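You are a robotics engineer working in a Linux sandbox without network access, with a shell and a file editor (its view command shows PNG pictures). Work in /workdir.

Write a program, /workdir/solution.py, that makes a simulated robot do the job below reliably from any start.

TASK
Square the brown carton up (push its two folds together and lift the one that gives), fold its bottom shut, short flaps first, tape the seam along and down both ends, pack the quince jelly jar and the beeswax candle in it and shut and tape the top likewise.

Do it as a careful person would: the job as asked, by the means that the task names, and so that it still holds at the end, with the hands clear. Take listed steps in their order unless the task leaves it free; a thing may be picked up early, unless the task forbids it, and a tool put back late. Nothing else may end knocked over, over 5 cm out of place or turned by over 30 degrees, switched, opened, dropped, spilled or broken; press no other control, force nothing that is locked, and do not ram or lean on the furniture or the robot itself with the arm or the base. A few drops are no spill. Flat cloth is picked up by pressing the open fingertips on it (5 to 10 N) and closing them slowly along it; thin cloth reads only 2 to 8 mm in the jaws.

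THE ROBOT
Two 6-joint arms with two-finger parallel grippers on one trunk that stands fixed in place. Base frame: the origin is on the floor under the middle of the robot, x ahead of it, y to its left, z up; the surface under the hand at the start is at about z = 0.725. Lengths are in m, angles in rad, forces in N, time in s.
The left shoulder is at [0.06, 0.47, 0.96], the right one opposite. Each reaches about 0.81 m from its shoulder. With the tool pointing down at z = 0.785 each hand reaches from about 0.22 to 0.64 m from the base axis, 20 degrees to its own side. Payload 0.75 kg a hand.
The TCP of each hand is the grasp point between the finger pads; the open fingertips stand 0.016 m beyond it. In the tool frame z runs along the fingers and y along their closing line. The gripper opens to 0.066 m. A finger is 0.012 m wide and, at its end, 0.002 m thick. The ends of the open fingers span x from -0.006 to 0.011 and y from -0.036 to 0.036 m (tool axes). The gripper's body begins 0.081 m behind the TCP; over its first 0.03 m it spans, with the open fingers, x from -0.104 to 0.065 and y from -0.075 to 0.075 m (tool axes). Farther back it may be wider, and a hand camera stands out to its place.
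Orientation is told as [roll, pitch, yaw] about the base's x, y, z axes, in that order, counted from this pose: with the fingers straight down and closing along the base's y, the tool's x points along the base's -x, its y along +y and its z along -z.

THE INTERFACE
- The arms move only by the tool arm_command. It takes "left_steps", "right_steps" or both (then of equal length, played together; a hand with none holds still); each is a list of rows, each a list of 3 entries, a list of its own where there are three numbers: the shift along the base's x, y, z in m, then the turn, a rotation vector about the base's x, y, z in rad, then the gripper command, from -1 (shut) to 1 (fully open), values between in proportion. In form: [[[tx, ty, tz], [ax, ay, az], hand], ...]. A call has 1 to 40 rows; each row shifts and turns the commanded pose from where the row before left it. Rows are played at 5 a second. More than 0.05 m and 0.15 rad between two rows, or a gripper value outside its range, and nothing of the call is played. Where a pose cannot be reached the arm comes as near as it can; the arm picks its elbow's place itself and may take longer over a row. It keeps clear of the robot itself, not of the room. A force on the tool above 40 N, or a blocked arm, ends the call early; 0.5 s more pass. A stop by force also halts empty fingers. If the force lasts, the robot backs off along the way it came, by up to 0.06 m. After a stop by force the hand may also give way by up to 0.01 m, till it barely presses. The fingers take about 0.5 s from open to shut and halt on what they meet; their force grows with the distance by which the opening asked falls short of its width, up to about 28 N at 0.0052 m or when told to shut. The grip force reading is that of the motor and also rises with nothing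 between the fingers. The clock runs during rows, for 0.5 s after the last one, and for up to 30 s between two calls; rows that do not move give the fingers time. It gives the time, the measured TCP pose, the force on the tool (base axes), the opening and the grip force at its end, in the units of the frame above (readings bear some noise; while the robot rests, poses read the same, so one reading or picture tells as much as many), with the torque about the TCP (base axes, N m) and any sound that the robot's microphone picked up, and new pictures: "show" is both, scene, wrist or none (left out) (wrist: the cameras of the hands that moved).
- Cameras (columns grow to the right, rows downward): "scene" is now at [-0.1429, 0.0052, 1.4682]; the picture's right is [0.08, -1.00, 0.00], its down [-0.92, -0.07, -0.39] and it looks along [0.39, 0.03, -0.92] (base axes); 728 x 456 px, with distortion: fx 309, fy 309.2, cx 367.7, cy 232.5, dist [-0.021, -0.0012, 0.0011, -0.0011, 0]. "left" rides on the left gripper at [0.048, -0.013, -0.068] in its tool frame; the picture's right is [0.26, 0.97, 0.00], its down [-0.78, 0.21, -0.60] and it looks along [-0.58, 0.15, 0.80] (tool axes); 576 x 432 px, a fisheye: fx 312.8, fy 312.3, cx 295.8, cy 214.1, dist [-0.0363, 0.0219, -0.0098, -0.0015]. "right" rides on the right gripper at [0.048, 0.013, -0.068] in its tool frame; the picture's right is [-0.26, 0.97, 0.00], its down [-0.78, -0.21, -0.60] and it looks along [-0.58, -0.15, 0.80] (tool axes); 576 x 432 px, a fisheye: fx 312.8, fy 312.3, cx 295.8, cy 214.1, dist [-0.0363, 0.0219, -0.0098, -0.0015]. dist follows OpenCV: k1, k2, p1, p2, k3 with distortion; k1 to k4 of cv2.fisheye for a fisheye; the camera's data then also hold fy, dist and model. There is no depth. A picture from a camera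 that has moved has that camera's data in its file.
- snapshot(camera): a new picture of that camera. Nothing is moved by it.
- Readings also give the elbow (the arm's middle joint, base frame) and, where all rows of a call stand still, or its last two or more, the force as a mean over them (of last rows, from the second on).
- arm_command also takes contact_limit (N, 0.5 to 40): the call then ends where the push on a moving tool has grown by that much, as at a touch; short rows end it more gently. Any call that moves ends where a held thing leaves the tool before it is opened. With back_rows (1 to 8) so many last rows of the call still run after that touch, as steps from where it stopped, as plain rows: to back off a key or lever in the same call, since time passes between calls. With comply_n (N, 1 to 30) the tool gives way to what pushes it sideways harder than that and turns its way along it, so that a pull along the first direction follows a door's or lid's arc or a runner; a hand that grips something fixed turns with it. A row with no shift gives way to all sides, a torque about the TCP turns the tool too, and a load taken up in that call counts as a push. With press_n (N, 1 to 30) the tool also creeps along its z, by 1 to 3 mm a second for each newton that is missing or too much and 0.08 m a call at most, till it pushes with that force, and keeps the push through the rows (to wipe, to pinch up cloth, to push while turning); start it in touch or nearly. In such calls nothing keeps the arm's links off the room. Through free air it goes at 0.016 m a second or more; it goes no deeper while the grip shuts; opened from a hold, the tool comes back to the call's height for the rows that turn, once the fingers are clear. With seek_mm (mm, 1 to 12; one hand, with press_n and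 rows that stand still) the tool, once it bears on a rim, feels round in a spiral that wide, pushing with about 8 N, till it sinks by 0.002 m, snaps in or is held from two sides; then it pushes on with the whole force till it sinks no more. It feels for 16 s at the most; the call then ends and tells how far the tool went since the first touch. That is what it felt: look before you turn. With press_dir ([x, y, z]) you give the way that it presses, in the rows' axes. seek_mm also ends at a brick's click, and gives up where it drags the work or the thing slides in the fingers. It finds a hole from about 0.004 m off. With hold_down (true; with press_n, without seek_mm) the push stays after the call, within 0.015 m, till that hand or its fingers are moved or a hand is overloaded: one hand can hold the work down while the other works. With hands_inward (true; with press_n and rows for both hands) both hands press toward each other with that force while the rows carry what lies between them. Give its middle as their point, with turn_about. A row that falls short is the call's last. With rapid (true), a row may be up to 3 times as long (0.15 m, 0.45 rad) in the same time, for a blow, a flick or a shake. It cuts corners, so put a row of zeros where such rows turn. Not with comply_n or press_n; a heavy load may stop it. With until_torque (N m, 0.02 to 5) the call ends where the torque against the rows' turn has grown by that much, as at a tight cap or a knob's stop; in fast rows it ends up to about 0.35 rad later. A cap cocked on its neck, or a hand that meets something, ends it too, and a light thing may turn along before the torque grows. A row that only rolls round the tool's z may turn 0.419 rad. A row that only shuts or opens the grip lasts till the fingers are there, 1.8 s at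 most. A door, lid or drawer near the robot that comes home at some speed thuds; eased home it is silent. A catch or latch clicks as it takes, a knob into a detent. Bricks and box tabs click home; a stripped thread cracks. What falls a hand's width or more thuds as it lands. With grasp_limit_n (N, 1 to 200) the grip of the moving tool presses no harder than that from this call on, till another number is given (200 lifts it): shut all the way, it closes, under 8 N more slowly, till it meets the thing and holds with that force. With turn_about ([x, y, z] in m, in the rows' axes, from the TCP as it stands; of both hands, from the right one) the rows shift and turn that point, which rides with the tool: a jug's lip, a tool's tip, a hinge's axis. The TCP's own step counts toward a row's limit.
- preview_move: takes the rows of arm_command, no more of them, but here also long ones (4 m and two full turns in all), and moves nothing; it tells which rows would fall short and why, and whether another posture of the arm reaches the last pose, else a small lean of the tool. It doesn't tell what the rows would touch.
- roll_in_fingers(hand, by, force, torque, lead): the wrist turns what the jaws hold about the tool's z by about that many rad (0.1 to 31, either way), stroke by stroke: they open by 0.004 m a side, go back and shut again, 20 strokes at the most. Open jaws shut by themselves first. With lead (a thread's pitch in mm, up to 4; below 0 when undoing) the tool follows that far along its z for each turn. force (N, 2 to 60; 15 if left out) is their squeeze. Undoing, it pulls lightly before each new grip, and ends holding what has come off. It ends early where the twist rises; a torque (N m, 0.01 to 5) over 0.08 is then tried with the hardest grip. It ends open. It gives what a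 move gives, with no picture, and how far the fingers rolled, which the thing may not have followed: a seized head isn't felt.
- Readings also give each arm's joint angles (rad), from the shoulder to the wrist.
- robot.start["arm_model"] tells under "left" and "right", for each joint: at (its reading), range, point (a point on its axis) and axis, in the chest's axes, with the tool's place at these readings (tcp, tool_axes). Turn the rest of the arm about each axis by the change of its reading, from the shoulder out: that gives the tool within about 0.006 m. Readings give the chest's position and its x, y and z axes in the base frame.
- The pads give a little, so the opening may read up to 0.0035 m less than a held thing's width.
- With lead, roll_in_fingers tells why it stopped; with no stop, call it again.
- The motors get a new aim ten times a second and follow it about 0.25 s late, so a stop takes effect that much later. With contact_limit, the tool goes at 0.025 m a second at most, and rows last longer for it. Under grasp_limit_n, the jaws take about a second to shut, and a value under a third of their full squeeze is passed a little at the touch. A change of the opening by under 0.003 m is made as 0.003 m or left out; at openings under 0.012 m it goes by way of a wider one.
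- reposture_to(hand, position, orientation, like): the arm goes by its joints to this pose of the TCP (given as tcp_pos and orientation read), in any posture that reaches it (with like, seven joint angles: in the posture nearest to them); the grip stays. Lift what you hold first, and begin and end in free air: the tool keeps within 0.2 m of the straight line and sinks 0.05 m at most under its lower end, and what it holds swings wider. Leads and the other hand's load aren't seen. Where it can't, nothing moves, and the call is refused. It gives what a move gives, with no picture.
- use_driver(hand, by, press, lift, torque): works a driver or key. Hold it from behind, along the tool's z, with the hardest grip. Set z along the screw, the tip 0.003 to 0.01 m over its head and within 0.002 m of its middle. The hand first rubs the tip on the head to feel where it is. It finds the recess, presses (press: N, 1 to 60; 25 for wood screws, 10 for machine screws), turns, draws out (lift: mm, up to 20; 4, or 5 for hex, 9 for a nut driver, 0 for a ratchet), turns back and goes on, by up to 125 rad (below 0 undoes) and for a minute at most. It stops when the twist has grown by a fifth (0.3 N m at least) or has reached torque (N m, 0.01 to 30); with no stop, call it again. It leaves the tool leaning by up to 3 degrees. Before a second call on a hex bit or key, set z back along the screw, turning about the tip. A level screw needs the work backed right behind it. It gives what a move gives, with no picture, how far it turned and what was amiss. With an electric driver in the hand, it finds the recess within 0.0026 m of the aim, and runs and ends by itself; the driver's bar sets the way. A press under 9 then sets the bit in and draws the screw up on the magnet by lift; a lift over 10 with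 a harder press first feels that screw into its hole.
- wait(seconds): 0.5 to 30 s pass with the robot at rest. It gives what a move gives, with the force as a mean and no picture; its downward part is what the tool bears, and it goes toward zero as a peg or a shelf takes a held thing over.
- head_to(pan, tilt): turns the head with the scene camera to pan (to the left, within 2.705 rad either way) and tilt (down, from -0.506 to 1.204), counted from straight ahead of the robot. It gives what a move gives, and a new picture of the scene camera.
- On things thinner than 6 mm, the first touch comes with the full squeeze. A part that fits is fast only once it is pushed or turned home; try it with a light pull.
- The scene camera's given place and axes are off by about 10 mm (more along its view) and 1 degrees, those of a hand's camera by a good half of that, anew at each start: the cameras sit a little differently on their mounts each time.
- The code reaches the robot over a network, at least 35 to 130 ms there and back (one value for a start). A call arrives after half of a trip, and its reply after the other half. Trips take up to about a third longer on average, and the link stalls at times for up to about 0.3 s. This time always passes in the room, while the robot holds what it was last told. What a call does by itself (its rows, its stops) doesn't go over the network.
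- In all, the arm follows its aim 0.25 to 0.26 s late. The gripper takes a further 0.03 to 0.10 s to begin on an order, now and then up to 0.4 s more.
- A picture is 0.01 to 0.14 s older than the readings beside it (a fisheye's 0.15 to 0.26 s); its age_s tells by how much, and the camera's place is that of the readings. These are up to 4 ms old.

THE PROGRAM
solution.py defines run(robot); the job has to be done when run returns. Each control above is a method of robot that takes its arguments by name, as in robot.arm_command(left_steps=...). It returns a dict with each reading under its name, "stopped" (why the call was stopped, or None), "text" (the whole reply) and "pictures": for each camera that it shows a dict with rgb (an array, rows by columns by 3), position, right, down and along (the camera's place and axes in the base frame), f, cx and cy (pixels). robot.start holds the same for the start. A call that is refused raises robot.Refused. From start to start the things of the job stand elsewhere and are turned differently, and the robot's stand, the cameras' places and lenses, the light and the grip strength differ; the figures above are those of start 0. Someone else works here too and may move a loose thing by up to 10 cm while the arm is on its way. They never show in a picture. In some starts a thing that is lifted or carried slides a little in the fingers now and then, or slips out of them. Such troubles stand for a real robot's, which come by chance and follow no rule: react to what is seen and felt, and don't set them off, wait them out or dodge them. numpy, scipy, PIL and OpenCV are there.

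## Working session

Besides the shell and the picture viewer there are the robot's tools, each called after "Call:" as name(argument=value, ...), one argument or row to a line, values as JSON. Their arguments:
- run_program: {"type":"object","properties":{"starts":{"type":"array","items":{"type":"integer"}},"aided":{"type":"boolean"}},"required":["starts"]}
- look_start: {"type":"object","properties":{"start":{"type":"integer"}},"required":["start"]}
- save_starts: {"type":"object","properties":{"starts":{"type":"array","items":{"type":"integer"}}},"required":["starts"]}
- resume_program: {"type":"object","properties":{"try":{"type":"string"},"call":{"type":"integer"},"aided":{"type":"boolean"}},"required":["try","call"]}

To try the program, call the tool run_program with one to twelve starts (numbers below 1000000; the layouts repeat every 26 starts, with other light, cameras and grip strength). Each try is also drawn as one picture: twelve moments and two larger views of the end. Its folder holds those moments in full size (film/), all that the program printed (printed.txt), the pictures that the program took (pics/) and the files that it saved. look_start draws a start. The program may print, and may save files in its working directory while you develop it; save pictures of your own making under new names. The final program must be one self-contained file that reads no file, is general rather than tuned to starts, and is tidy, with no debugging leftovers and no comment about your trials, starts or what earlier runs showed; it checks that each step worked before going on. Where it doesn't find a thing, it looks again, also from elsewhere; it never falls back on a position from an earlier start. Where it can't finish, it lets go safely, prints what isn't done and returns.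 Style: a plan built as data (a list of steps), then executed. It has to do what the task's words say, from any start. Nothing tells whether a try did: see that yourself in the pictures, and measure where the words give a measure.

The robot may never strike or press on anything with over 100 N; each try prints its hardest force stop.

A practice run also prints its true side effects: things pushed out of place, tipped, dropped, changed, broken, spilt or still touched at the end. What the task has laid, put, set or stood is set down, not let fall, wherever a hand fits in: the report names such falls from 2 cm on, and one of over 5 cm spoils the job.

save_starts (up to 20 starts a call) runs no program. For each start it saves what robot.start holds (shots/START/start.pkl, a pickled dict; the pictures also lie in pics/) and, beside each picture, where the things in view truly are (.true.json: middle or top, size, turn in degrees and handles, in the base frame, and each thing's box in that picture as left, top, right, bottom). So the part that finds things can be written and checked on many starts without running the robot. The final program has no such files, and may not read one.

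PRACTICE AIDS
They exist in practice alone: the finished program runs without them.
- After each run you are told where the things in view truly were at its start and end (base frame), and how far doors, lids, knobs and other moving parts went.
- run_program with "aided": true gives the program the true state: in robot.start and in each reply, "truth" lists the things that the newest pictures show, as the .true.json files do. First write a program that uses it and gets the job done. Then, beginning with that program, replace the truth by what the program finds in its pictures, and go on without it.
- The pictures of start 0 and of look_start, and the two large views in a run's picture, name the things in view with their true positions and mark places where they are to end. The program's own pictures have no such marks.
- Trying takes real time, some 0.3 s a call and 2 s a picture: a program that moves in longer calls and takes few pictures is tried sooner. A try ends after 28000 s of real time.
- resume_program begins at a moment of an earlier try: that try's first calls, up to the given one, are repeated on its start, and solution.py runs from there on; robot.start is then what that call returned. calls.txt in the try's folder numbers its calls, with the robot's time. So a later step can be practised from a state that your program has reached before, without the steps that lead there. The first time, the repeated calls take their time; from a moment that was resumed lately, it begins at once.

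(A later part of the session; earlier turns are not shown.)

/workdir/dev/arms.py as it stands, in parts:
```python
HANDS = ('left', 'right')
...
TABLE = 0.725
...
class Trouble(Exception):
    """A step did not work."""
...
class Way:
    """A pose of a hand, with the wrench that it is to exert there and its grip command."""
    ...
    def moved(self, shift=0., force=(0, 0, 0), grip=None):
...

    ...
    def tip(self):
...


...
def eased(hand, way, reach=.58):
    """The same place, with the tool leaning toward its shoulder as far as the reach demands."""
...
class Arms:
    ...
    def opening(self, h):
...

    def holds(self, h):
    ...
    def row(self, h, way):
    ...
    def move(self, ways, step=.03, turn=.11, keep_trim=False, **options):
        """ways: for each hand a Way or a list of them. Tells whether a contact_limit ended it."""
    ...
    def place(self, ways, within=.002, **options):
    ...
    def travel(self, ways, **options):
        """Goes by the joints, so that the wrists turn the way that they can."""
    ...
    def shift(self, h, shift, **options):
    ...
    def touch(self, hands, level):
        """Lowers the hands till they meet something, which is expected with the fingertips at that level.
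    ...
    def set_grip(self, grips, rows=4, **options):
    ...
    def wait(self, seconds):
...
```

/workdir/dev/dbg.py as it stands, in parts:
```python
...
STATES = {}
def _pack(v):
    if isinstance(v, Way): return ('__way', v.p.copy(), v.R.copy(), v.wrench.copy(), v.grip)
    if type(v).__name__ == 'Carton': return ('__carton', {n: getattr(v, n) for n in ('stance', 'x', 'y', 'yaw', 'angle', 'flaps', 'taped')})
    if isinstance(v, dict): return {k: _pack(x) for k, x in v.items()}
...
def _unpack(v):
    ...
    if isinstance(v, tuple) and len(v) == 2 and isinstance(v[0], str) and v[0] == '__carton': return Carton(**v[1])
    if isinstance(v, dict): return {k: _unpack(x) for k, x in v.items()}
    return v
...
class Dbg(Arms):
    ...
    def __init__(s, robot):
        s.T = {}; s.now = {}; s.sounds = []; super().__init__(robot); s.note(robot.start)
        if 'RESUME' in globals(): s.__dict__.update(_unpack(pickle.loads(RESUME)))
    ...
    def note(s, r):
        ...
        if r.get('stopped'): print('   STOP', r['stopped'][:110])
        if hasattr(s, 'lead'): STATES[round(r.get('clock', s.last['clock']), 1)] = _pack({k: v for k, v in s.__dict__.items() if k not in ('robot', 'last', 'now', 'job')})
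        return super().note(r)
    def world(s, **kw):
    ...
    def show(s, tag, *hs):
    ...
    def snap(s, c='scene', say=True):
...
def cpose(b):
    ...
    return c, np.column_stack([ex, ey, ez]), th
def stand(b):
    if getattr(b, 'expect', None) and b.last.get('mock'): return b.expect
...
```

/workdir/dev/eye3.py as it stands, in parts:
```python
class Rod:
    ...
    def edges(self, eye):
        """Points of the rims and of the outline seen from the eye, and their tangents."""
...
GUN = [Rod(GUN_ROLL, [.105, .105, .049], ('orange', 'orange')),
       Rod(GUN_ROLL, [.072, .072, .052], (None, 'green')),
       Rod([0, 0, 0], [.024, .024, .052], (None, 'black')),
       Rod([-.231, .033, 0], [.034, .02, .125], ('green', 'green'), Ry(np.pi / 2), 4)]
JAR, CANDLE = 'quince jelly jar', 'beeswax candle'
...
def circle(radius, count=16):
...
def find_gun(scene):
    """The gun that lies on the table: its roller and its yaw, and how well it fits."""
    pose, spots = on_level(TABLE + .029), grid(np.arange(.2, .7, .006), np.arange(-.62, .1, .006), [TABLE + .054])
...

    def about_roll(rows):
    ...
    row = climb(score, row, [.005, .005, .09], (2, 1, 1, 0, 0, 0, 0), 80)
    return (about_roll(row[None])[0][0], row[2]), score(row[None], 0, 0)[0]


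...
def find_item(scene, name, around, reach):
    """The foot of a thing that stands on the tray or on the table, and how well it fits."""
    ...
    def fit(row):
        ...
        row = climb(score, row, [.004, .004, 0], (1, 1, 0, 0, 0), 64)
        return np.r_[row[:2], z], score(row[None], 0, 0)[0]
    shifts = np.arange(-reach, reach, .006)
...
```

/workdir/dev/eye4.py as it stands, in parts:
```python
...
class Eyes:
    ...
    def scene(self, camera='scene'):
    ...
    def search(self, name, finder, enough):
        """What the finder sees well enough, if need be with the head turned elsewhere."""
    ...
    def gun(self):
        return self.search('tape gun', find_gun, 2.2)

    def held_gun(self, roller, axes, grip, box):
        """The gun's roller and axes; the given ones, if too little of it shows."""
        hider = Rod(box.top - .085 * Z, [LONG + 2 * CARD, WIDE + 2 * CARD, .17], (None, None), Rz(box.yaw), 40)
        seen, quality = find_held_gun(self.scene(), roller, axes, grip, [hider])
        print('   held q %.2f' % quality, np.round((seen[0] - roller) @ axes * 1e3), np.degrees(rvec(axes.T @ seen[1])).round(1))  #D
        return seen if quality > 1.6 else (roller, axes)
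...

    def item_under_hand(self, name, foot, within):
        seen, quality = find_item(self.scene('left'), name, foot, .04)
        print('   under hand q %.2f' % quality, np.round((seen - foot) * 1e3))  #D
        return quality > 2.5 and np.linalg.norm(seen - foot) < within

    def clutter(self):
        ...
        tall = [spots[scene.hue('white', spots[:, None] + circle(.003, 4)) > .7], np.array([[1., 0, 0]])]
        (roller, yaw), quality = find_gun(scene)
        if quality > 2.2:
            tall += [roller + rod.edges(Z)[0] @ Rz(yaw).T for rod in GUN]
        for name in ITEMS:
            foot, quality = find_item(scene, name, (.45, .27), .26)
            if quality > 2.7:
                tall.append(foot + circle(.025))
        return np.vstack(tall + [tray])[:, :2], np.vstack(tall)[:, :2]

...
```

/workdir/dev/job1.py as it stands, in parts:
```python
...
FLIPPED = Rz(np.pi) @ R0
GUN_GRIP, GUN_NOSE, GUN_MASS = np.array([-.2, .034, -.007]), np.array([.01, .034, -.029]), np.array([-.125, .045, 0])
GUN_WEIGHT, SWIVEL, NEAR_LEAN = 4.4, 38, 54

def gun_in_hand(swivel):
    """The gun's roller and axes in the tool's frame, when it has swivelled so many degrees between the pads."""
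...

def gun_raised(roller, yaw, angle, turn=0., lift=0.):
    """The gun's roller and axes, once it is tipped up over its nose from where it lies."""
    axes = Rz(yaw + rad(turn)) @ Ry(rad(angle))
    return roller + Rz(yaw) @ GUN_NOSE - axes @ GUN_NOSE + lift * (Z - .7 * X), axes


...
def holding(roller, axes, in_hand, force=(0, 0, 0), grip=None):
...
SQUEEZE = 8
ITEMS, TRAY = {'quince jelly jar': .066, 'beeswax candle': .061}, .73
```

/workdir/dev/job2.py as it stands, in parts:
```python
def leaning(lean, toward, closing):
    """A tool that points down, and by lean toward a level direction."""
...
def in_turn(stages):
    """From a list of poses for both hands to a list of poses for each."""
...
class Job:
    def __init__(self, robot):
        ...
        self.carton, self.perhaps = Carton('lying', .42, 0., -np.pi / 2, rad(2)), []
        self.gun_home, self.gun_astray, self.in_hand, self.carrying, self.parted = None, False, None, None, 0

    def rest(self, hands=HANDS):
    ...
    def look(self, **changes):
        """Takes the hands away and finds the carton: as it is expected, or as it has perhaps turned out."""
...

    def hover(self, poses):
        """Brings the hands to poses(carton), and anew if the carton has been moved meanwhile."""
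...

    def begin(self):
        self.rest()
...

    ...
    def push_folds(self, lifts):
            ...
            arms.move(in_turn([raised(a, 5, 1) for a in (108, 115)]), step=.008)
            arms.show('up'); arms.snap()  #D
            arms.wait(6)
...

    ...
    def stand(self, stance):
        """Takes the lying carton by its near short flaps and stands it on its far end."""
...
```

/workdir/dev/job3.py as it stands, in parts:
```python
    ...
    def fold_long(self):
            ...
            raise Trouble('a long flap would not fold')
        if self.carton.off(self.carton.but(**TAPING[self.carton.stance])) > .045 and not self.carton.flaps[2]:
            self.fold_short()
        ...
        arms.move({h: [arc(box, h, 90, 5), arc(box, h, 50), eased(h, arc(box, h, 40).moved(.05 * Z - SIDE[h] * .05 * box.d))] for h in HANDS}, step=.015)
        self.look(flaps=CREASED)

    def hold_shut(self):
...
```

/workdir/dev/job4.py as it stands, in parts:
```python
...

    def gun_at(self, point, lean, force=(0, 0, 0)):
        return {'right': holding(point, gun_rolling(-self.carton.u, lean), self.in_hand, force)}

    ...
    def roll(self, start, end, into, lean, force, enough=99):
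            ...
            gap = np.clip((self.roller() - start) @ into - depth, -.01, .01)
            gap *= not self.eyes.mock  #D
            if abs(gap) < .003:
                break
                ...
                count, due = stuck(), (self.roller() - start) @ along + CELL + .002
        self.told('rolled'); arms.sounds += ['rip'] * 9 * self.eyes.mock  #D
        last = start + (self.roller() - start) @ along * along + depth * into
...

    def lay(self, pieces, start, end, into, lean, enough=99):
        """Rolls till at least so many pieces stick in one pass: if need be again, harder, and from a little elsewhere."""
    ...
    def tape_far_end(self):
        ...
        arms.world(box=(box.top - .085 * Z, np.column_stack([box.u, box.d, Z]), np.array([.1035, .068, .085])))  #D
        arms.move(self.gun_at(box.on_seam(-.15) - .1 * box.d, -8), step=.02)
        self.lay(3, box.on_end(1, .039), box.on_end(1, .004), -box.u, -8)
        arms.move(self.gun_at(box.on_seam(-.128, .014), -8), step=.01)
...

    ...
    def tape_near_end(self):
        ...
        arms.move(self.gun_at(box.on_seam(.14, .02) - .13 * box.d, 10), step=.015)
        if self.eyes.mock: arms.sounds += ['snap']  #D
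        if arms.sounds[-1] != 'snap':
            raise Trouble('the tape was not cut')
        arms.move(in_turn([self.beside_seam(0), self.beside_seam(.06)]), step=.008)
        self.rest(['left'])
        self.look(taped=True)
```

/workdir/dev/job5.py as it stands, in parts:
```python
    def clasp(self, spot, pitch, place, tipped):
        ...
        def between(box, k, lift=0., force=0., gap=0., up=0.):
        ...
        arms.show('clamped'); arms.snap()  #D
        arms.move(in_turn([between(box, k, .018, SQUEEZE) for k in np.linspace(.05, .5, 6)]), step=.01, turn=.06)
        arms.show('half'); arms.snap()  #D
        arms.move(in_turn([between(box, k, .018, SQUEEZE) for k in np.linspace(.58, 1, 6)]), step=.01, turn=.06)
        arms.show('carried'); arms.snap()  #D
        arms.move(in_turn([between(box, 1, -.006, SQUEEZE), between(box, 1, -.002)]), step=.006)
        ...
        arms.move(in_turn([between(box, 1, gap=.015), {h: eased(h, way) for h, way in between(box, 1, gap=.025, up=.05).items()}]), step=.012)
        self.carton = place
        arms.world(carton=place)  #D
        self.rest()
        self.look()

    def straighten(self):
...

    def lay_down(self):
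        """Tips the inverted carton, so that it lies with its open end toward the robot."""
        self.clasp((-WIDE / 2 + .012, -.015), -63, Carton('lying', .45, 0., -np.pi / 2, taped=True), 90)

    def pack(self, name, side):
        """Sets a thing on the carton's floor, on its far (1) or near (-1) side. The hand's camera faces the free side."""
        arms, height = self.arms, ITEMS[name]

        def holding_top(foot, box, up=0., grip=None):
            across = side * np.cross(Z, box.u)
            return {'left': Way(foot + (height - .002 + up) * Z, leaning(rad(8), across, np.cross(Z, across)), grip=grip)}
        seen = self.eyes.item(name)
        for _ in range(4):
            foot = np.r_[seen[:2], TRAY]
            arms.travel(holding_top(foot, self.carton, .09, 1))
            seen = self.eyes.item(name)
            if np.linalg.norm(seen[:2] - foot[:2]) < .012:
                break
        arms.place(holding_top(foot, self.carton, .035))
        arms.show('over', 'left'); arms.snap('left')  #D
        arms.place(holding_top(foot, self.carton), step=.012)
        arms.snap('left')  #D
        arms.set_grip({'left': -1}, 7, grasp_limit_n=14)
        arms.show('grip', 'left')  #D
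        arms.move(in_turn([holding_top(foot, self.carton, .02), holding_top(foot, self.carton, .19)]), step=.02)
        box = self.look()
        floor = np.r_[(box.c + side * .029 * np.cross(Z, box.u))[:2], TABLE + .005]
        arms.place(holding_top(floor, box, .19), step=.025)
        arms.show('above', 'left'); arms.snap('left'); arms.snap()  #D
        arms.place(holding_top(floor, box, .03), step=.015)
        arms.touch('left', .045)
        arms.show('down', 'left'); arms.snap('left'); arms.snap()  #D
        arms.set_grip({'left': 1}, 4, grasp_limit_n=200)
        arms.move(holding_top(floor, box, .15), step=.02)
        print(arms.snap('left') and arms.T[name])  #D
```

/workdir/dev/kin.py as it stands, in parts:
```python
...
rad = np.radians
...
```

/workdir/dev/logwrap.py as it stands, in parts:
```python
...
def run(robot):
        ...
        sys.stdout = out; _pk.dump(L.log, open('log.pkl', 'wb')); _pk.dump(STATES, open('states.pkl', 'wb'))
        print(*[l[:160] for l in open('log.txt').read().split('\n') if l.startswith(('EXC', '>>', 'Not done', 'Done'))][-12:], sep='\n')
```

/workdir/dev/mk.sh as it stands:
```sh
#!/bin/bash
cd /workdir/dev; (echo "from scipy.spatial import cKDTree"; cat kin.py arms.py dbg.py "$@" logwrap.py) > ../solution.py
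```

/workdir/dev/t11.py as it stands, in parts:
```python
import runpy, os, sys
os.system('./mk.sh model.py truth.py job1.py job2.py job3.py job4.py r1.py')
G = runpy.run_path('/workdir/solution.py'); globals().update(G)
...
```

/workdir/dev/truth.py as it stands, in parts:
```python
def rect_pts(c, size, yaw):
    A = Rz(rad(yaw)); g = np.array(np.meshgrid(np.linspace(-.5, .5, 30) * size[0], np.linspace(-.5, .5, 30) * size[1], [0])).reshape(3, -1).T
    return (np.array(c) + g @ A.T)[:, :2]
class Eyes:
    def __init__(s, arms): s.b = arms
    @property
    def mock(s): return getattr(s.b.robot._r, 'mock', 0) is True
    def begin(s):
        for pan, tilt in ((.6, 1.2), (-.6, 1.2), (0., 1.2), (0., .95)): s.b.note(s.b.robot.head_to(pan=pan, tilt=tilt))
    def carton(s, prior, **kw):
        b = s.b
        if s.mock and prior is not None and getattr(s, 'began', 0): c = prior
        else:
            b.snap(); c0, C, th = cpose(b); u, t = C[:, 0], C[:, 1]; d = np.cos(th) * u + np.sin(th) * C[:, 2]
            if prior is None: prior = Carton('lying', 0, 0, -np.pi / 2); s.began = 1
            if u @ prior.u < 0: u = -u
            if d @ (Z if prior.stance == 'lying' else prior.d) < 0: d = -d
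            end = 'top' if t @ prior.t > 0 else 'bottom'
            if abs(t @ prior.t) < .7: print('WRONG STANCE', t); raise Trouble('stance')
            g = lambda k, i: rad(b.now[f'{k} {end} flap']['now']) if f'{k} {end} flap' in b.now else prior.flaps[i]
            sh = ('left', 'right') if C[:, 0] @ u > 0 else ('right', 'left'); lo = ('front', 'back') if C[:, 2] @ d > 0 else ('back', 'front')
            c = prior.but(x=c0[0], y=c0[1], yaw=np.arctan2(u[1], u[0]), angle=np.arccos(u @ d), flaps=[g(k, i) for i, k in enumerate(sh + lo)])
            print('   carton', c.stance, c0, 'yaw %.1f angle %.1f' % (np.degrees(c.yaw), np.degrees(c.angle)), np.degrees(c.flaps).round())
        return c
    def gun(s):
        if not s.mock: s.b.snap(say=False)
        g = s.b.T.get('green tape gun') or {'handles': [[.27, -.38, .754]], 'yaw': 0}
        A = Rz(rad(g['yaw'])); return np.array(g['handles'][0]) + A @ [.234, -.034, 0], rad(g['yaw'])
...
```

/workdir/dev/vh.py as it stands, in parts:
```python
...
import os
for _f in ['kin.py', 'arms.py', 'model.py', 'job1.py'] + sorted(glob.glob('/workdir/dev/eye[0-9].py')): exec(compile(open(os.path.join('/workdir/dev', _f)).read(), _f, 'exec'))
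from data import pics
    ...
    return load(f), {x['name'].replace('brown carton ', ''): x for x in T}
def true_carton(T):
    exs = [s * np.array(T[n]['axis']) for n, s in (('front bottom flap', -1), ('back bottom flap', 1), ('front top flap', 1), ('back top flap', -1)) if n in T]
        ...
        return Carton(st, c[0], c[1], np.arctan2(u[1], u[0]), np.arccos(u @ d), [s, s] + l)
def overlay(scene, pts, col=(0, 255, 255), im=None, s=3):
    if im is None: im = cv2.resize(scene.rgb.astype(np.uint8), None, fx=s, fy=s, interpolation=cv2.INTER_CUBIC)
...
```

```bash
cd /workdir/dev; python3 - <<'E'
def sub(f,a,b):
    s=open(f).read(); assert a in s,(f,a); open(f,'w').write(s.replace(a,b,1))
open('model.py','a').write('''

class Spot:
    """Where a thing lies or stands: a point of it and its yaw."""

    def __init__(self, p, yaw=0.):
        self.p, self.yaw = p, yaw

    def off(self, other):
        return max(np.linalg.norm(self.p - other.p), .08 * abs(wrapped(self.yaw - other.yaw)))

    def turned(self, yaw, about):
        return Spot(self.p + (Rz(self.yaw) - Rz(yaw)) @ about, yaw)


GUN_MASS, GUN_GRIP, GUN_NOSE = np.array([-.125, .045, 0]), np.array([-.2, .034, -.007]), np.array([.01, .034, -.029])
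''')
sub('job1.py',"GUN_GRIP, GUN_NOSE, GUN_MASS = np.array([-.2, .034, -.007]), np.array([.01, .034, -.029]), np.array([-.125, .045, 0])\n","")
sub('job1.py','''def gun_raised(roller, yaw, angle, turn=0., lift=0.):
    """The gun's roller and axes, once it is tipped up over its nose from where it lies."""
    axes = Rz(yaw + rad(turn)) @ Ry(rad(angle))
    return roller + Rz(yaw) @ GUN_NOSE - axes @ GUN_NOSE + lift * (Z - .7 * X), axes
''','''def gun_raised(gun, angle, turn=0., lift=0.):
    """The gun's roller and axes, once it is tipped up over its nose from where it lies."""
    axes = Rz(gun.yaw + rad(turn)) @ Ry(rad(angle))
    return gun.p + Rz(gun.yaw) @ (GUN_NOSE - GUN_MASS) - axes @ GUN_NOSE + lift * (Z - .7 * X), axes


def gun_bearing(gun):
    handle = gun.p + Rz(gun.yaw) @ (GUN_GRIP - GUN_MASS) - SH['right']
    return np.arctan2(handle[1], handle[0])


def within_wrist(gun, about):
    """The gun turned about a point of its own, till the wrist can reach the way that it lies."""
    return gun.turned(min(gun.yaw, gun_bearing(gun) - rad(12)), about - GUN_MASS)
''')
sub('eye3.py',"its roller and its yaw, and how","its middle and its yaw, and how")
sub('eye3.py',"    return (about_roll(row[None])[0][0], row[2]), score","    return Spot(about_roll(row[None])[0][0] + Rz(row[2]) @ GUN_MASS, wrapped(row[2])), score")
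sub('eye3.py',"        return np.r_[row[:2], z], score","        return Spot(np.r_[row[:2], z]), score")
sub('eye4.py','''        return self.search('tape gun', find_gun, 2.2)
''','''        return self.search('tape gun', find_gun, 2.2)

    def gun_stayed(self, gun):
        seen, quality = find_gun(self.scene())
        print('   gun stayed? %.0f mm q %.2f' % (seen.off(gun) * 1e3, quality))  #D
        return quality > 2.2 and seen.off(gun) < .008
''')
sub('eye4.py','''    def item_under_hand(self, name, foot, within):
        seen, quality = find_item(self.scene('left'), name, foot, .04)
        print('   under hand q %.2f' % quality, np.round((seen - foot) * 1e3))  #D
        return quality > 2.5 and np.linalg.norm(seen - foot) < within
''','''    def item_under_hand(self, name, item, within):
        seen, quality = find_item(self.scene('left'), name, item.p, .04)
        print('   under hand q %.2f' % quality, np.round((seen.p - item.p) * 1e3))  #D
        return quality > 2.5 and seen.off(item) < within
''')
sub('eye4.py','''        (roller, yaw), quality = find_gun(scene)
        if quality > 2.2:
            tall += [roller + rod.edges(Z)[0] @ Rz(yaw).T for rod in GUN]
        for name in ITEMS:
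            foot, quality = find_item(scene, name, (.45, .27), .26)
            if quality > 2.7:
                tall.append(foot + circle(.025))
''','''        gun, quality = find_gun(scene)
        if quality > 2.2:
            tall += [gun.p + (rod.edges(Z)[0] - GUN_MASS) @ Rz(gun.yaw).T for rod in GUN]
        for name in ITEMS:
            item, quality = find_item(scene, name, (.45, .27), .26)
            if quality > 2.7:
                tall.append(item.p + circle(.025))
''')
s=open('job2.py').read()
a=s.index('    def hover(self'); b=s.index('    def begin(')
s=s[:a]+'''    def approach(self, seen, poses, stayed, find):
        """Brings the hands to poses(seen), and anew if the thing has been moved meanwhile. Tells where it is."""
        settled = False
        for _ in range(4):
            self.arms.travel(poses(seen))
            if settled or stayed(seen):
                return seen
            before, seen = seen, find()
            settled = seen.off(before) < .006
        raise Trouble('the thing does not stay in one place')

    def hover(self, poses):
        return self.approach(self.carton, poses, self.eyes.carton_stayed, self.look)

'''+s[b:]
s=s.replace("        self.gun_home, self.gun_astray, self.in_hand, self.carrying, self.parted = None, False, None, None, 0\n",
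"        self.gun_home, self.gun_astray, self.in_hand, self.carrying = None, False, None, None\n        self.packed, self.retaped, self.doubts = set(), set(), []\n")
open('job2.py','w').write(s)
sub('job3.py',"""        self.look(flaps=CREASED)
""","""        self.perhaps = [box.but(flaps=CREASED * half) for half in ([1, 1, 1, 0], [1, 1, 0, 1])]
        demand(self.look(flaps=CREASED).flaps.all(), 'a long flap sprang up again')
""")
sub('job3.py',"and not self.carton.flaps[2]:","and not self.carton.flaps[2:].any():")
s=open('job4.py').read()
a=s.index('    def gun_at(')
s='''
    def find_gun(self):
        self.rest(['right'])
        return self.eyes.gun()

    def grip_gun(self, gun, grasp, squeeze):
        """Grips the handle of the lying gun at the pose grasp(gun). Tells where the gun lay."""
        arms = self.arms
        gun = self.approach(gun, lambda gun: {'right': grasp(gun).moved(.2 * Z, grip=1)}, self.eyes.gun_stayed, self.find_gun)
        if not self.gun_astray and (self.gun_home is None or gun.off(self.gun_home) > .04):
            self.gun_home = gun
        self.gun_astray = True
        arms.place({'right': grasp(gun).moved(.055 * Z)}, .003)
        arms.place({'right': grasp(gun)}, step=.015)
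        arms.set_grip({'right': -1}, 8, grasp_limit_n=squeeze)
        arms.show('grip', 'right')  #D
        demand(.016 < arms.opening('right') < .03, "the gun's handle was missed")
        return gun

    def gun_stages(self, gun):
        stages = (45, -4, 0), (52, -10, 0), (60, -20, 0), (67, -33, 0), (74, -50, .02), (82, -70, .04), (90, -90, .06)
        return [holding(*gun_raised(gun, *stage), self.in_hand).moved(force=(GUN_WEIGHT if stage[2] else 2) * Z) for stage in stages]

    def sight_gun(self):
        """Sees how the gun truly lies to the hand as it is read."""
        demand(self.arms.holds('right'), 'the gun has slipped out')
        at = self.arms.at('right')
        roller, axes = self.eyes.held_gun(at.p + at.R @ self.in_hand[0], at.R @ self.in_hand[1], at.p, self.carton)
        self.in_hand = at.R.T @ (roller - at.p), at.R.T @ axes

    def take_gun(self):
        """Lifts the gun's handle in a loose grip, so that it swivels, and then stands the gun up."""
        arms = self.arms
        gun = self.grip_gun(self.find_gun(), lambda gun: holding(*gun_raised(within_wrist(gun, GUN_GRIP), 0), gun_in_hand(0)), 12)
        gun = within_wrist(gun, GUN_NOSE)
        arms.move({'right': [holding(*gun_raised(gun, a), gun_in_hand(a)).moved(force=2 * Z) for a in np.linspace(5, SWIVEL, 8)]}, step=.015)
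        arms.set_grip({'right': -1}, 5, grasp_limit_n=200)
        self.in_hand = gun_in_hand(SWIVEL)
        arms.move({'right': self.gun_stages(gun)}, step=.015)
        arms.goal['right'], arms.load['right'] = arms.goal['right'].moved(), (GUN_WEIGHT, self.in_hand[0] + self.in_hand[1] @ GUN_MASS)
        demand(arms.holds('right'), 'the gun has slipped out')
        arms.world(gun=self.in_hand)  #D

    def return_gun(self):
        arms, home = self.arms, within_wrist(self.gun_home, GUN_MASS)
        if self.in_hand:
            stages = self.gun_stages(home)[::-1]
            arms.place({'right': stages[0].moved()}, .003, step=.02)
            arms.goal['right'], arms.load['right'] = arms.goal['right'].moved(force=GUN_WEIGHT * Z), None
            arms.move({'right': stages}, step=.012)
            arms.show('nose down', 'right')  #D
            self.in_hand = None
            arms.set_grip({'right': -1}, 4, grasp_limit_n=12)
            arms.move({'right': [holding(*gun_raised(home, a), gun_in_hand(a)).moved(force=2 * (a > 0) * Z) for a in np.linspace(SWIVEL - 3, 0, 8)]}, step=.012)
            arms.show('down', 'right')  #D
            arms.set_grip({'right': 1}, 4, grasp_limit_n=200)
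            arms.world(gun=None, box=None)  #D
            arms.shift('right', .15 * Z, step=.02)
        for _ in range(3):
            gun = self.find_gun()
            print('   gun off home %.0f mm %.0f deg' % (1e3 * np.linalg.norm(gun.p - self.gun_home.p), np.degrees(gun.yaw - self.gun_home.yaw)))  #D
            if gun.off(self.gun_home) < .03:
                self.gun_astray = False
                return
            self.slide_gun(gun)
        raise Trouble('the gun is not back in its place')

    def slide_gun(self, gun):
        """Slides the gun over the table to where it was found."""
        arms, home = self.arms, self.gun_home

        def by_handle(gun):
            turn = np.clip(wrapped(gun.yaw - gun_bearing(gun)), -2.9, 2.9)
            return Way(gun.p + Rz(gun.yaw) @ (GUN_GRIP - GUN_MASS), Rz(gun_bearing(gun) + turn) @ R0)
        gun = self.grip_gun(gun, by_handle, 200)
        turn = wrapped(gun.yaw - gun_bearing(gun)) + gun_bearing(gun) - home.yaw
        arms.move({'right': [by_handle(Spot(home.p + k * (gun.p - home.p), home.yaw + k * turn)).moved(.002 * Z, 2 * Z) for k in np.linspace(1, 0, 9)]}, step=.015)
        arms.place({'right': by_handle(home)}, .003)
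        arms.set_grip({'right': 1}, 4)
        arms.shift('right', .15 * Z, step=.02)

'''+s[a:]
s=s.replace("""        arms.move(self.gun_at(box.on_seam(-.15) - .1 * box.d, -8), step=.02)
""","""        arms.move(self.gun_at(box.on_seam(-.16, .02) - .1 * box.d, -8), step=.02)
        arms.move(self.gun_at(box.on_seam(-.15, .03) - .02 * box.d, -8), step=.02)
        self.sight_gun()
""")
s=s.replace("            gap *= not self.eyes.mock  #D\n","            gap *= not MOCK  #D\n").replace("* 9 * self.eyes.mock","* 9 * MOCK").replace("if self.eyes.mock: arms.sounds","if MOCK: arms.sounds")
s=s.replace("""        if arms.sounds[-1] != 'snap':
            raise Trouble('the tape was not cut')
""","""        demand(arms.sounds[-1] == 'snap', 'the tape was not cut')
""")
s=s.replace("""        self.rest(['left'])
        self.look(taped=True)
""","""        self.rest(['left'])

    def check_tape(self):
        box = self.look(flaps=SHUT, taped=True)
        if not self.eyes.bare_pieces(box):
            return
        if box.stance in self.retaped:
            return self.doubts.append(f'the strip on the {box.stance} carton seems to have a gap')
        self.retaped.add(box.stance)
        self.carton = box.but(taped=False)
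        raise Trouble('the strip has a gap')

    def withdraw_gun(self):
        """Takes the gun up and away from the carton, wherever it is on it."""
        box, roller = self.carton, self.roller()
        if np.linalg.norm(roller[:2] - box.c[:2]) < .17:
            lean = np.degrees(np.arcsin(self.arms.at('right').R @ self.in_hand[1][:, 0] @ box.u))
            above = np.r_[roller[:2], max(roller[2], box.top[2] + .045)]
            self.arms.move(in_turn([self.gun_at(above, min(lean, 30)), self.gun_at(above - .14 * box.d, min(lean, 10))]), step=.012, turn=.07)
""")
open('job4.py','w').write(s)
s=open('job5.py').read()
s=s.replace("; arms.snap()  #D","  #D")
s=s.replace("""        arms.move(in_turn([between(box, k, .018, SQUEEZE) for k in np.linspace(.05, .5, 6)]), step=.01, turn=.06)
        arms.show('half')  #D
        arms.move(in_turn([between(box, k, .018, SQUEEZE) for k in np.linspace(.58, 1, 6)]), step=.01, turn=.06)
""","""        self.perhaps = [place]
        arms.move(in_turn([between(box, k, .018, SQUEEZE) for k in np.linspace(.05, 1, 12)]), step=.01, turn=.06)
""")
s=s.replace("""        self.carton = place
        arms.world(carton=place)  #D
        self.rest()
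        self.look()
""","""        self.carton, self.perhaps = place, [box]
        self.look()
        demand(self.carton.stance == place.stance and self.carton.off(place) < .06, 'the carton slipped from between the hands')
""")
a=s.index('    def lay_down')
s=s[:a]+'''    def lay_down(self):
        """Tips the inverted carton, so that it lies with its open end toward the robot."""
        if self.carton.stance == 'inverted':
            self.clasp((-WIDE / 2 + .012, -.015), -63, Carton('lying', .45, 0., -np.pi / 2, taped=True), 90)

    def pack(self, name, side):
        """Sets a thing on the carton's floor, on its far (1) or near (-1) side. The hand's camera faces the free side."""
        arms = self.arms

        def by_top(item, up=0., grip=None):
            across = side * np.cross(Z, self.carton.u)
            return {'left': Way(item.p + (ITEM_HEIGHT[name] - .002 + up) * Z, leaning(rad(8), across, np.cross(Z, across)), grip=grip)}

        def find():
            self.rest()
            return self.eyes.item(name)

        def stayed(item):
            arms.place(by_top(item, .045))
            return self.eyes.item_under_hand(name, item, .02)
        if name in self.packed:
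            return
        item = self.approach(find(), lambda item: by_top(item, .1, 1), stayed, find)
        arms.place(by_top(item, .035))
        arms.place(by_top(item), step=.012)
        arms.set_grip({'left': -1}, 7, grasp_limit_n=14)
        arms.show('grip', 'left')  #D
        demand(.04 < arms.opening('left') < .056, f'the {name} was missed')
        self.carrying = name, by_top(item)['left']
        arms.move(in_turn([by_top(item, .02), by_top(item, .19)]), step=.02)
        if not self.eyes.carton_stayed(self.carton):
            self.carton = self.eyes.carton([self.carton])
        floor = Spot(np.r_[(self.carton.c + side * .029 * np.cross(Z, self.carton.u))[:2], TABLE + .005])
        arms.place(by_top(floor, .19), step=.025)
        arms.show('above', 'left')  #D
        arms.place(by_top(floor, .032), step=.015)
        arms.touch(['left'], by_top(floor)['left'].tip[2])
        arms.show('down', 'left')  #D
        arms.set_grip({'left': 1}, 4, grasp_limit_n=200)
        self.carrying = None
        self.packed.add(name)
        arms.move(by_top(floor, .15), step=.02)
        if not self.eyes.item_under_hand(name, floor, .04):
            self.doubts.append(f'the {name} does not seem to stand where it was set')
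        self.look()

    def put_back(self):
        """Sets what the left hand carries where it was taken. If it has slipped out over the carton, it is in there."""
        arms, (name, taken) = self.arms, self.carrying
        hand = arms.at('left')
        if arms.holds('left'):
            arms.move({'left': [Way(np.r_[hand.p[:2], taken.p[2] + .19], hand.R), taken.moved(.19 * Z), taken.moved(.03 * Z)]}, step=.02)
            arms.touch(['left'], taken.tip[2])
        elif (np.abs([self.carton.u, self.carton.d] @ (hand.p - self.carton.c)) < [LONG / 2, WIDE / 2]).all():
            self.packed.add(name)
            self.doubts.append(f'the {name} slipped into the carton')
        arms.set_grip({'left': 1}, 4, grasp_limit_n=200)
        self.carrying = None

    def let_go(self):
        """Sets down whatever the hands hold, and takes them away."""
        arms = self.arms
        if self.in_hand and not arms.holds('right'):
            self.in_hand = arms.load['right'] = None
        if self.in_hand:
            self.withdraw_gun()
        if self.carrying:
            self.put_back()
        hands = ['left'] if self.in_hand else HANDS
        arms.move({h: arms.at(h) for h in hands}, step=.01)
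        holding_on = [h for h in hands if arms.holds(h)]
        if holding_on:
            drop = min(min(arms.at(h).tip[2] for h in holding_on) - TABLE - .005, .12)
            arms.move({h: arms.goal[h].moved(-drop * Z) for h in holding_on}, step=.005, contact_limit=8)
            arms.set_grip({h: .5 for h in holding_on}, grasp_limit_n=200)
        arms.move({h: eased(h, arms.goal[h].moved(.04 * Z - .025 * arms.goal[h].R[:, 2])) for h in hands}, step=.012)
        self.rest(hands)

    def recover(self):
        """After a setback: lets go, puts the gun back and sees what state the carton is in."""
        self.let_go()
        if self.gun_astray:
            self.return_gun()
        if self.carton.stance != 'lying' and not self.carton.taped:
            self.perhaps += [self.carton.but(flaps=flaps) for flaps in (OPEN, SHORT_FOLDED, CREASED, SHUT)]
        self.look()
'''
open('job5.py','w').write(s)
open('job6.py','w').write('''

Step = namedtuple('Step', 'what action args back', defaults=((), 0))


def shutting(end):
    """back: from how many steps earlier the work is taken up after a setback."""
    return [Step(f'fold the short {end} flaps', Job.fold_short),
            Step(f'fold the long {end} flaps', Job.fold_long),
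            Step(f'hold the {end} shut', Job.hold_shut),
            Step('take the tape gun', Job.take_gun, back=1),
            Step(f'tape the far end of the {end}', Job.tape_far_end, back=2),
            Step(f'tape the seam of the {end}', Job.tape_seam, back=3),
            Step(f'tape the near end of the {end}', Job.tape_near_end, back=4),
            Step('put the tape gun back', Job.return_gun),
            Step(f'check the tape on the {end}', Job.check_tape, back=6)]


PLAN = [Step('find the carton', Job.begin),
        Step('square the carton up', Job.square),
        Step('stand the carton bottom up', Job.stand, ('inverted',), back=1),
        *shutting('bottom'),
        Step('turn the carton to face the robot', Job.straighten),
        Step('lay the carton down', Job.lay_down),
        Step('stand the carton upright', Job.stand, ('upright',)),
        Step(f'pack the {JAR}', Job.pack, (JAR, 1)),
        Step(f'pack the {CANDLE}', Job.pack, (CANDLE, -1)),
        *shutting('top')]


def run(robot):
    job, at, setbacks, shaken = Job(robot), 0, Counter(), False
    at = restore(job)  #D
    while at < len(PLAN) and max(setbacks.values(), default=0) < 5:
        step = PLAN[at]
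        try:
            if shaken:
                job.recover()
                at, shaken = at - step.back, False
                mark(job, at, 'recover')  #D
                continue
            print('==== STEP', at, step.action.__name__, 't', job.arms.last['clock'])  #D
            step.action(job, *step.args)
            at += 1
            if mark(job, at, step.action.__name__): return  #D
        except (Trouble, robot.Refused) as trouble:
            print(f'Setback in the step "{step.what}": {trouble}')
            setbacks[at] += 1
            shaken = True
            if setback(job, trouble): return  #D
    if shaken:
        with suppress(Trouble, robot.Refused):
            job.let_go()
            if job.gun_astray:
                job.return_gun()
    for doubt in job.doubts:
        print(f'Not sure: {doubt}.')
    print('Not done: ' + '; '.join(step.what for step in PLAN[at:]) + '.' if at < len(PLAN) else 'Done.')
''')
s=open('dbg.py').read()
s=s[:s.index('def stand(b)')]
s=s.replace("""    if type(v).__name__ == 'Carton'""","""    if type(v).__name__ == 'Spot': return ('__spot', v.p.copy(), v.yaw)
    if isinstance(v, (list, tuple)): return type(v)(_pack(x) for x in v)
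    if type(v).__name__ == 'Carton'""")
s=s.replace("""    if isinstance(v, dict): return {k: _unpack""","""    if isinstance(v, tuple) and len(v) == 3 and isinstance(v[0], str) and v[0] == '__spot': return Spot(*v[1:])
    if isinstance(v, (list, tuple)): return type(v)(_unpack(x) for x in v)
    if isinstance(v, dict): return {k: _unpack""")
s=s.replace("        if hasattr(s, 'lead'): STATES[round(r.get('clock', s.last['clock']), 1)] = _pack({k: v for k, v in s.__dict__.items() if k not in ('robot', 'last', 'now', 'job')})\n","")
s=s.replace("        s.T = {}; s.now = {};","        global MOCK; MOCK = getattr(robot._r, 'mock', 0) is True\n        s.T = {}; s.now = {};")
s+='''Arms = Dbg
_demand = demand
def demand(c, m):
    if not MOCK: _demand(c, m)
STOP_AT = globals().get('STOP_AT', 99); SETBACKS = globals().get('SETBACKS', 6)
def restore(j):
    d = j.arms.__dict__; d.pop('after', None); j.__dict__.update(_unpack(d.pop('jobstate', {}))); j.eyes.__dict__.update(_unpack(d.pop('eyestate', {})))
    return globals().get('START_AT', d.pop('next', 0))
def mark(j, at, name):
    j.arms.wait(.5); t = round(j.arms.last['clock'], 1)
    STATES[t] = _pack({k: v for k, v in j.arms.__dict__.items() if k not in ('robot', 'last', 'now')})
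    STATES[t].update(jobstate=_pack({k: v for k, v in j.__dict__.items() if k not in ('arms', 'eyes')}), eyestate=_pack({k: v for k, v in j.eyes.__dict__.items() if k not in ('arms', 'b')}), after=name, next=at)
    return at >= STOP_AT
def setback(j, e):
    global SETBACKS; import traceback
    print('   at', ' '.join(f'{f.name}:{f.lineno}' for f in traceback.extract_tb(e.__traceback__)[1:]), 't', j.arms.last['clock']); j.arms.show('setback'); j.arms.snap()
    SETBACKS -= 1; return SETBACKS <= 0
'''
open('dbg.py','w').write(s)
v=open('vh.py').read(); tc=v[v.index('def true_carton'):v.index('def overlay')]
open('dbg2.py','w').write(tc+'''_Eyes = Eyes
class Eyes(_Eyes):
    def carton(s, priors):
        f = super().carton(priors); c = true_carton(s.arms.now) if s.arms.now else None
        print('   carton', f.stance, f.c, 'yaw %.1f angle %.1f' % tuple(np.degrees([f.yaw, f.angle])), np.degrees(f.flaps).round(), *(['ERR', c.stance[:3], np.round((f.c - c.c)[:2] * 1e3), np.degrees([f.yaw - c.yaw, f.angle - c.angle]).round(), 'true flaps', np.degrees(c.flaps).round()] if c else []))
        return f
    def gun(s):
        f = super().gun(); g = s.arms.now.get('green tape gun')
        print('   gun', f.p, np.degrees(f.yaw).round(), *(['ERR', np.round((f.p + Rz(f.yaw) @ (np.array([-.234, .034, 0]) - GUN_MASS) - g['handles'][0]) * 1e3), (np.degrees(f.yaw) - g['yaw']).round(), 'tilt', g['tilt']] if g else []))
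        return f
    def held_gun(s, *a):
        r, A = super().held_gun(*a); g = s.arms.now.get('green tape gun')
        if g: print('      ERR handle', np.round((r + A @ [-.234, .034, 0] - g['handles'][0]) @ A * 1e3), 'centre', np.round((r + A @ [-.141, .0504, 0] - g['centre']) @ A * 1e3))
        return r, A
    def item(s, name):
        f = super().item(name); g = s.arms.now.get(name)
        print('   item', f.p, *(['ERR', np.round((f.p - g['centre'])[:2] * 1e3)] if g else []))
        return f
''')
sub('logwrap.py',"('EXC', '>>', 'Not done', 'Done')","('EXC', '>>', 'Not ', 'Done', 'Setback')")
open('mk.sh','w').write('''#!/bin/bash
# ./mk.sh [ord.py] [mock]; env OPT="STOP_AT=3; SETBACKS=1"
cd /workdir/dev; E="eye1.py eye2.py eye3.py eye4.py dbg2.py"; R=""
for a in "$@"; do [ $a = mock ] && E="eye1.py eye2.py eye3.py truth.py"; [ $a = ord.py ] && R=ord.py; done
(cat head.py $R; echo "$OPT"; cat kin.py arms.py dbg.py model.py $E job1.py job2.py job3.py job4.py job5.py job6.py logwrap.py) > ../solution.py
''')
open('head.py','w').write('''from collections import Counter, namedtuple
from contextlib import suppress

import cv2
import numpy as np
from scipy.optimize import least_squares
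from scipy.spatial import cKDTree
from scipy.spatial.transform import Rotation as Rot
''')
open('truth.py','w').write('''def rect_pts(c, size, yaw):
    A = Rz(rad(yaw)); g = np.array(np.meshgrid(np.linspace(-.5, .5, 30) * size[0], np.linspace(-.5, .5, 30) * size[1], [0])).reshape(3, -1).T
    return (np.array(c) + g @ A.T)[:, :2]
class Eyes:
    """for the kinematic mock only"""
    def __init__(s, arms): s.b = arms; s.began = 'RESUME' in globals()
    def calibrate(s): pass
    def carton(s, priors):
        if s.began: return priors[0]
        s.began = 1; c0, C, th = cpose(s.b); u = C[:, 0] * -np.sign(C[1, 0])
        return priors[0].but(x=c0[0], y=c0[1], yaw=np.arctan2(u[1], u[0]))
    def carton_stayed(s, c): return True
    def gun_stayed(s, c): return True
    def item_under_hand(s, *a): return True
    def bare_pieces(s, b): return 0
    def gun(s):
        g = s.b.T.get('green tape gun') or {'handles': [[.27, -.38, .754]], 'yaw': 0}
        return Spot(np.array(g['handles'][0]) + Rz(rad(g['yaw'])) @ (GUN_MASS + [.234, -.034, 0]), rad(g['yaw']))
    def held_gun(s, origin, axes, *a): return origin, axes
    def item(s, name): return Spot(np.r_[s.b.T[name]['centre'][:2], .73])
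    def clutter(s):
        T = s.b.T; gun = s.gun(); ring = circle(1, 24)[:, :2]
        l = T.get('carton leaflet') or {'centre': [.7, 0, 0], 'size': [.42, .193], 'yaw': -90}
        leaf = rect_pts(l['centre'], l['size'], l['yaw']); tray = rect_pts(T['gift tray']['centre'], T['gift tray']['size'], T['gift tray']['yaw'])
        tall = np.vstack([leaf] + [(gun.p + (rod.edges(Z)[0] - GUN_MASS) @ Rz(gun.yaw).T)[:, :2] for rod in GUN] + [T[n]['centre'][:2] + .025 * ring for n in ('quince jelly jar', 'beeswax candle')])
        return np.vstack([tall, tray]), tall
''')
E
./mk.sh mock; NEAR=.012 python3 mock.py ../shots/7 2>&1 | grep -E "====|##|!!|Setback|Done|Not |Error|File|   at" | cut -c1-170
```

```text
  File "/workdir/dev/mock.py", line 85, in <module>
  File "<frozen runpy>", line 294, in run_path
  File "<frozen runpy>", line 98, in _run_module_code
  File "<frozen runpy>", line 88, in _run_code
  File "/workdir/solution.py", line 320, in <module>
NameError: name 'run' is not defined  File "<stdin>", line 196
    ""","""        self.rest(['left'])
        ^^^^^^^^^^^^^^^^^^^^^^^^^^^^^^
SyntaxError: invalid syntax. Perhaps you forgot a comma?
cat: mock: No such file or directory
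```

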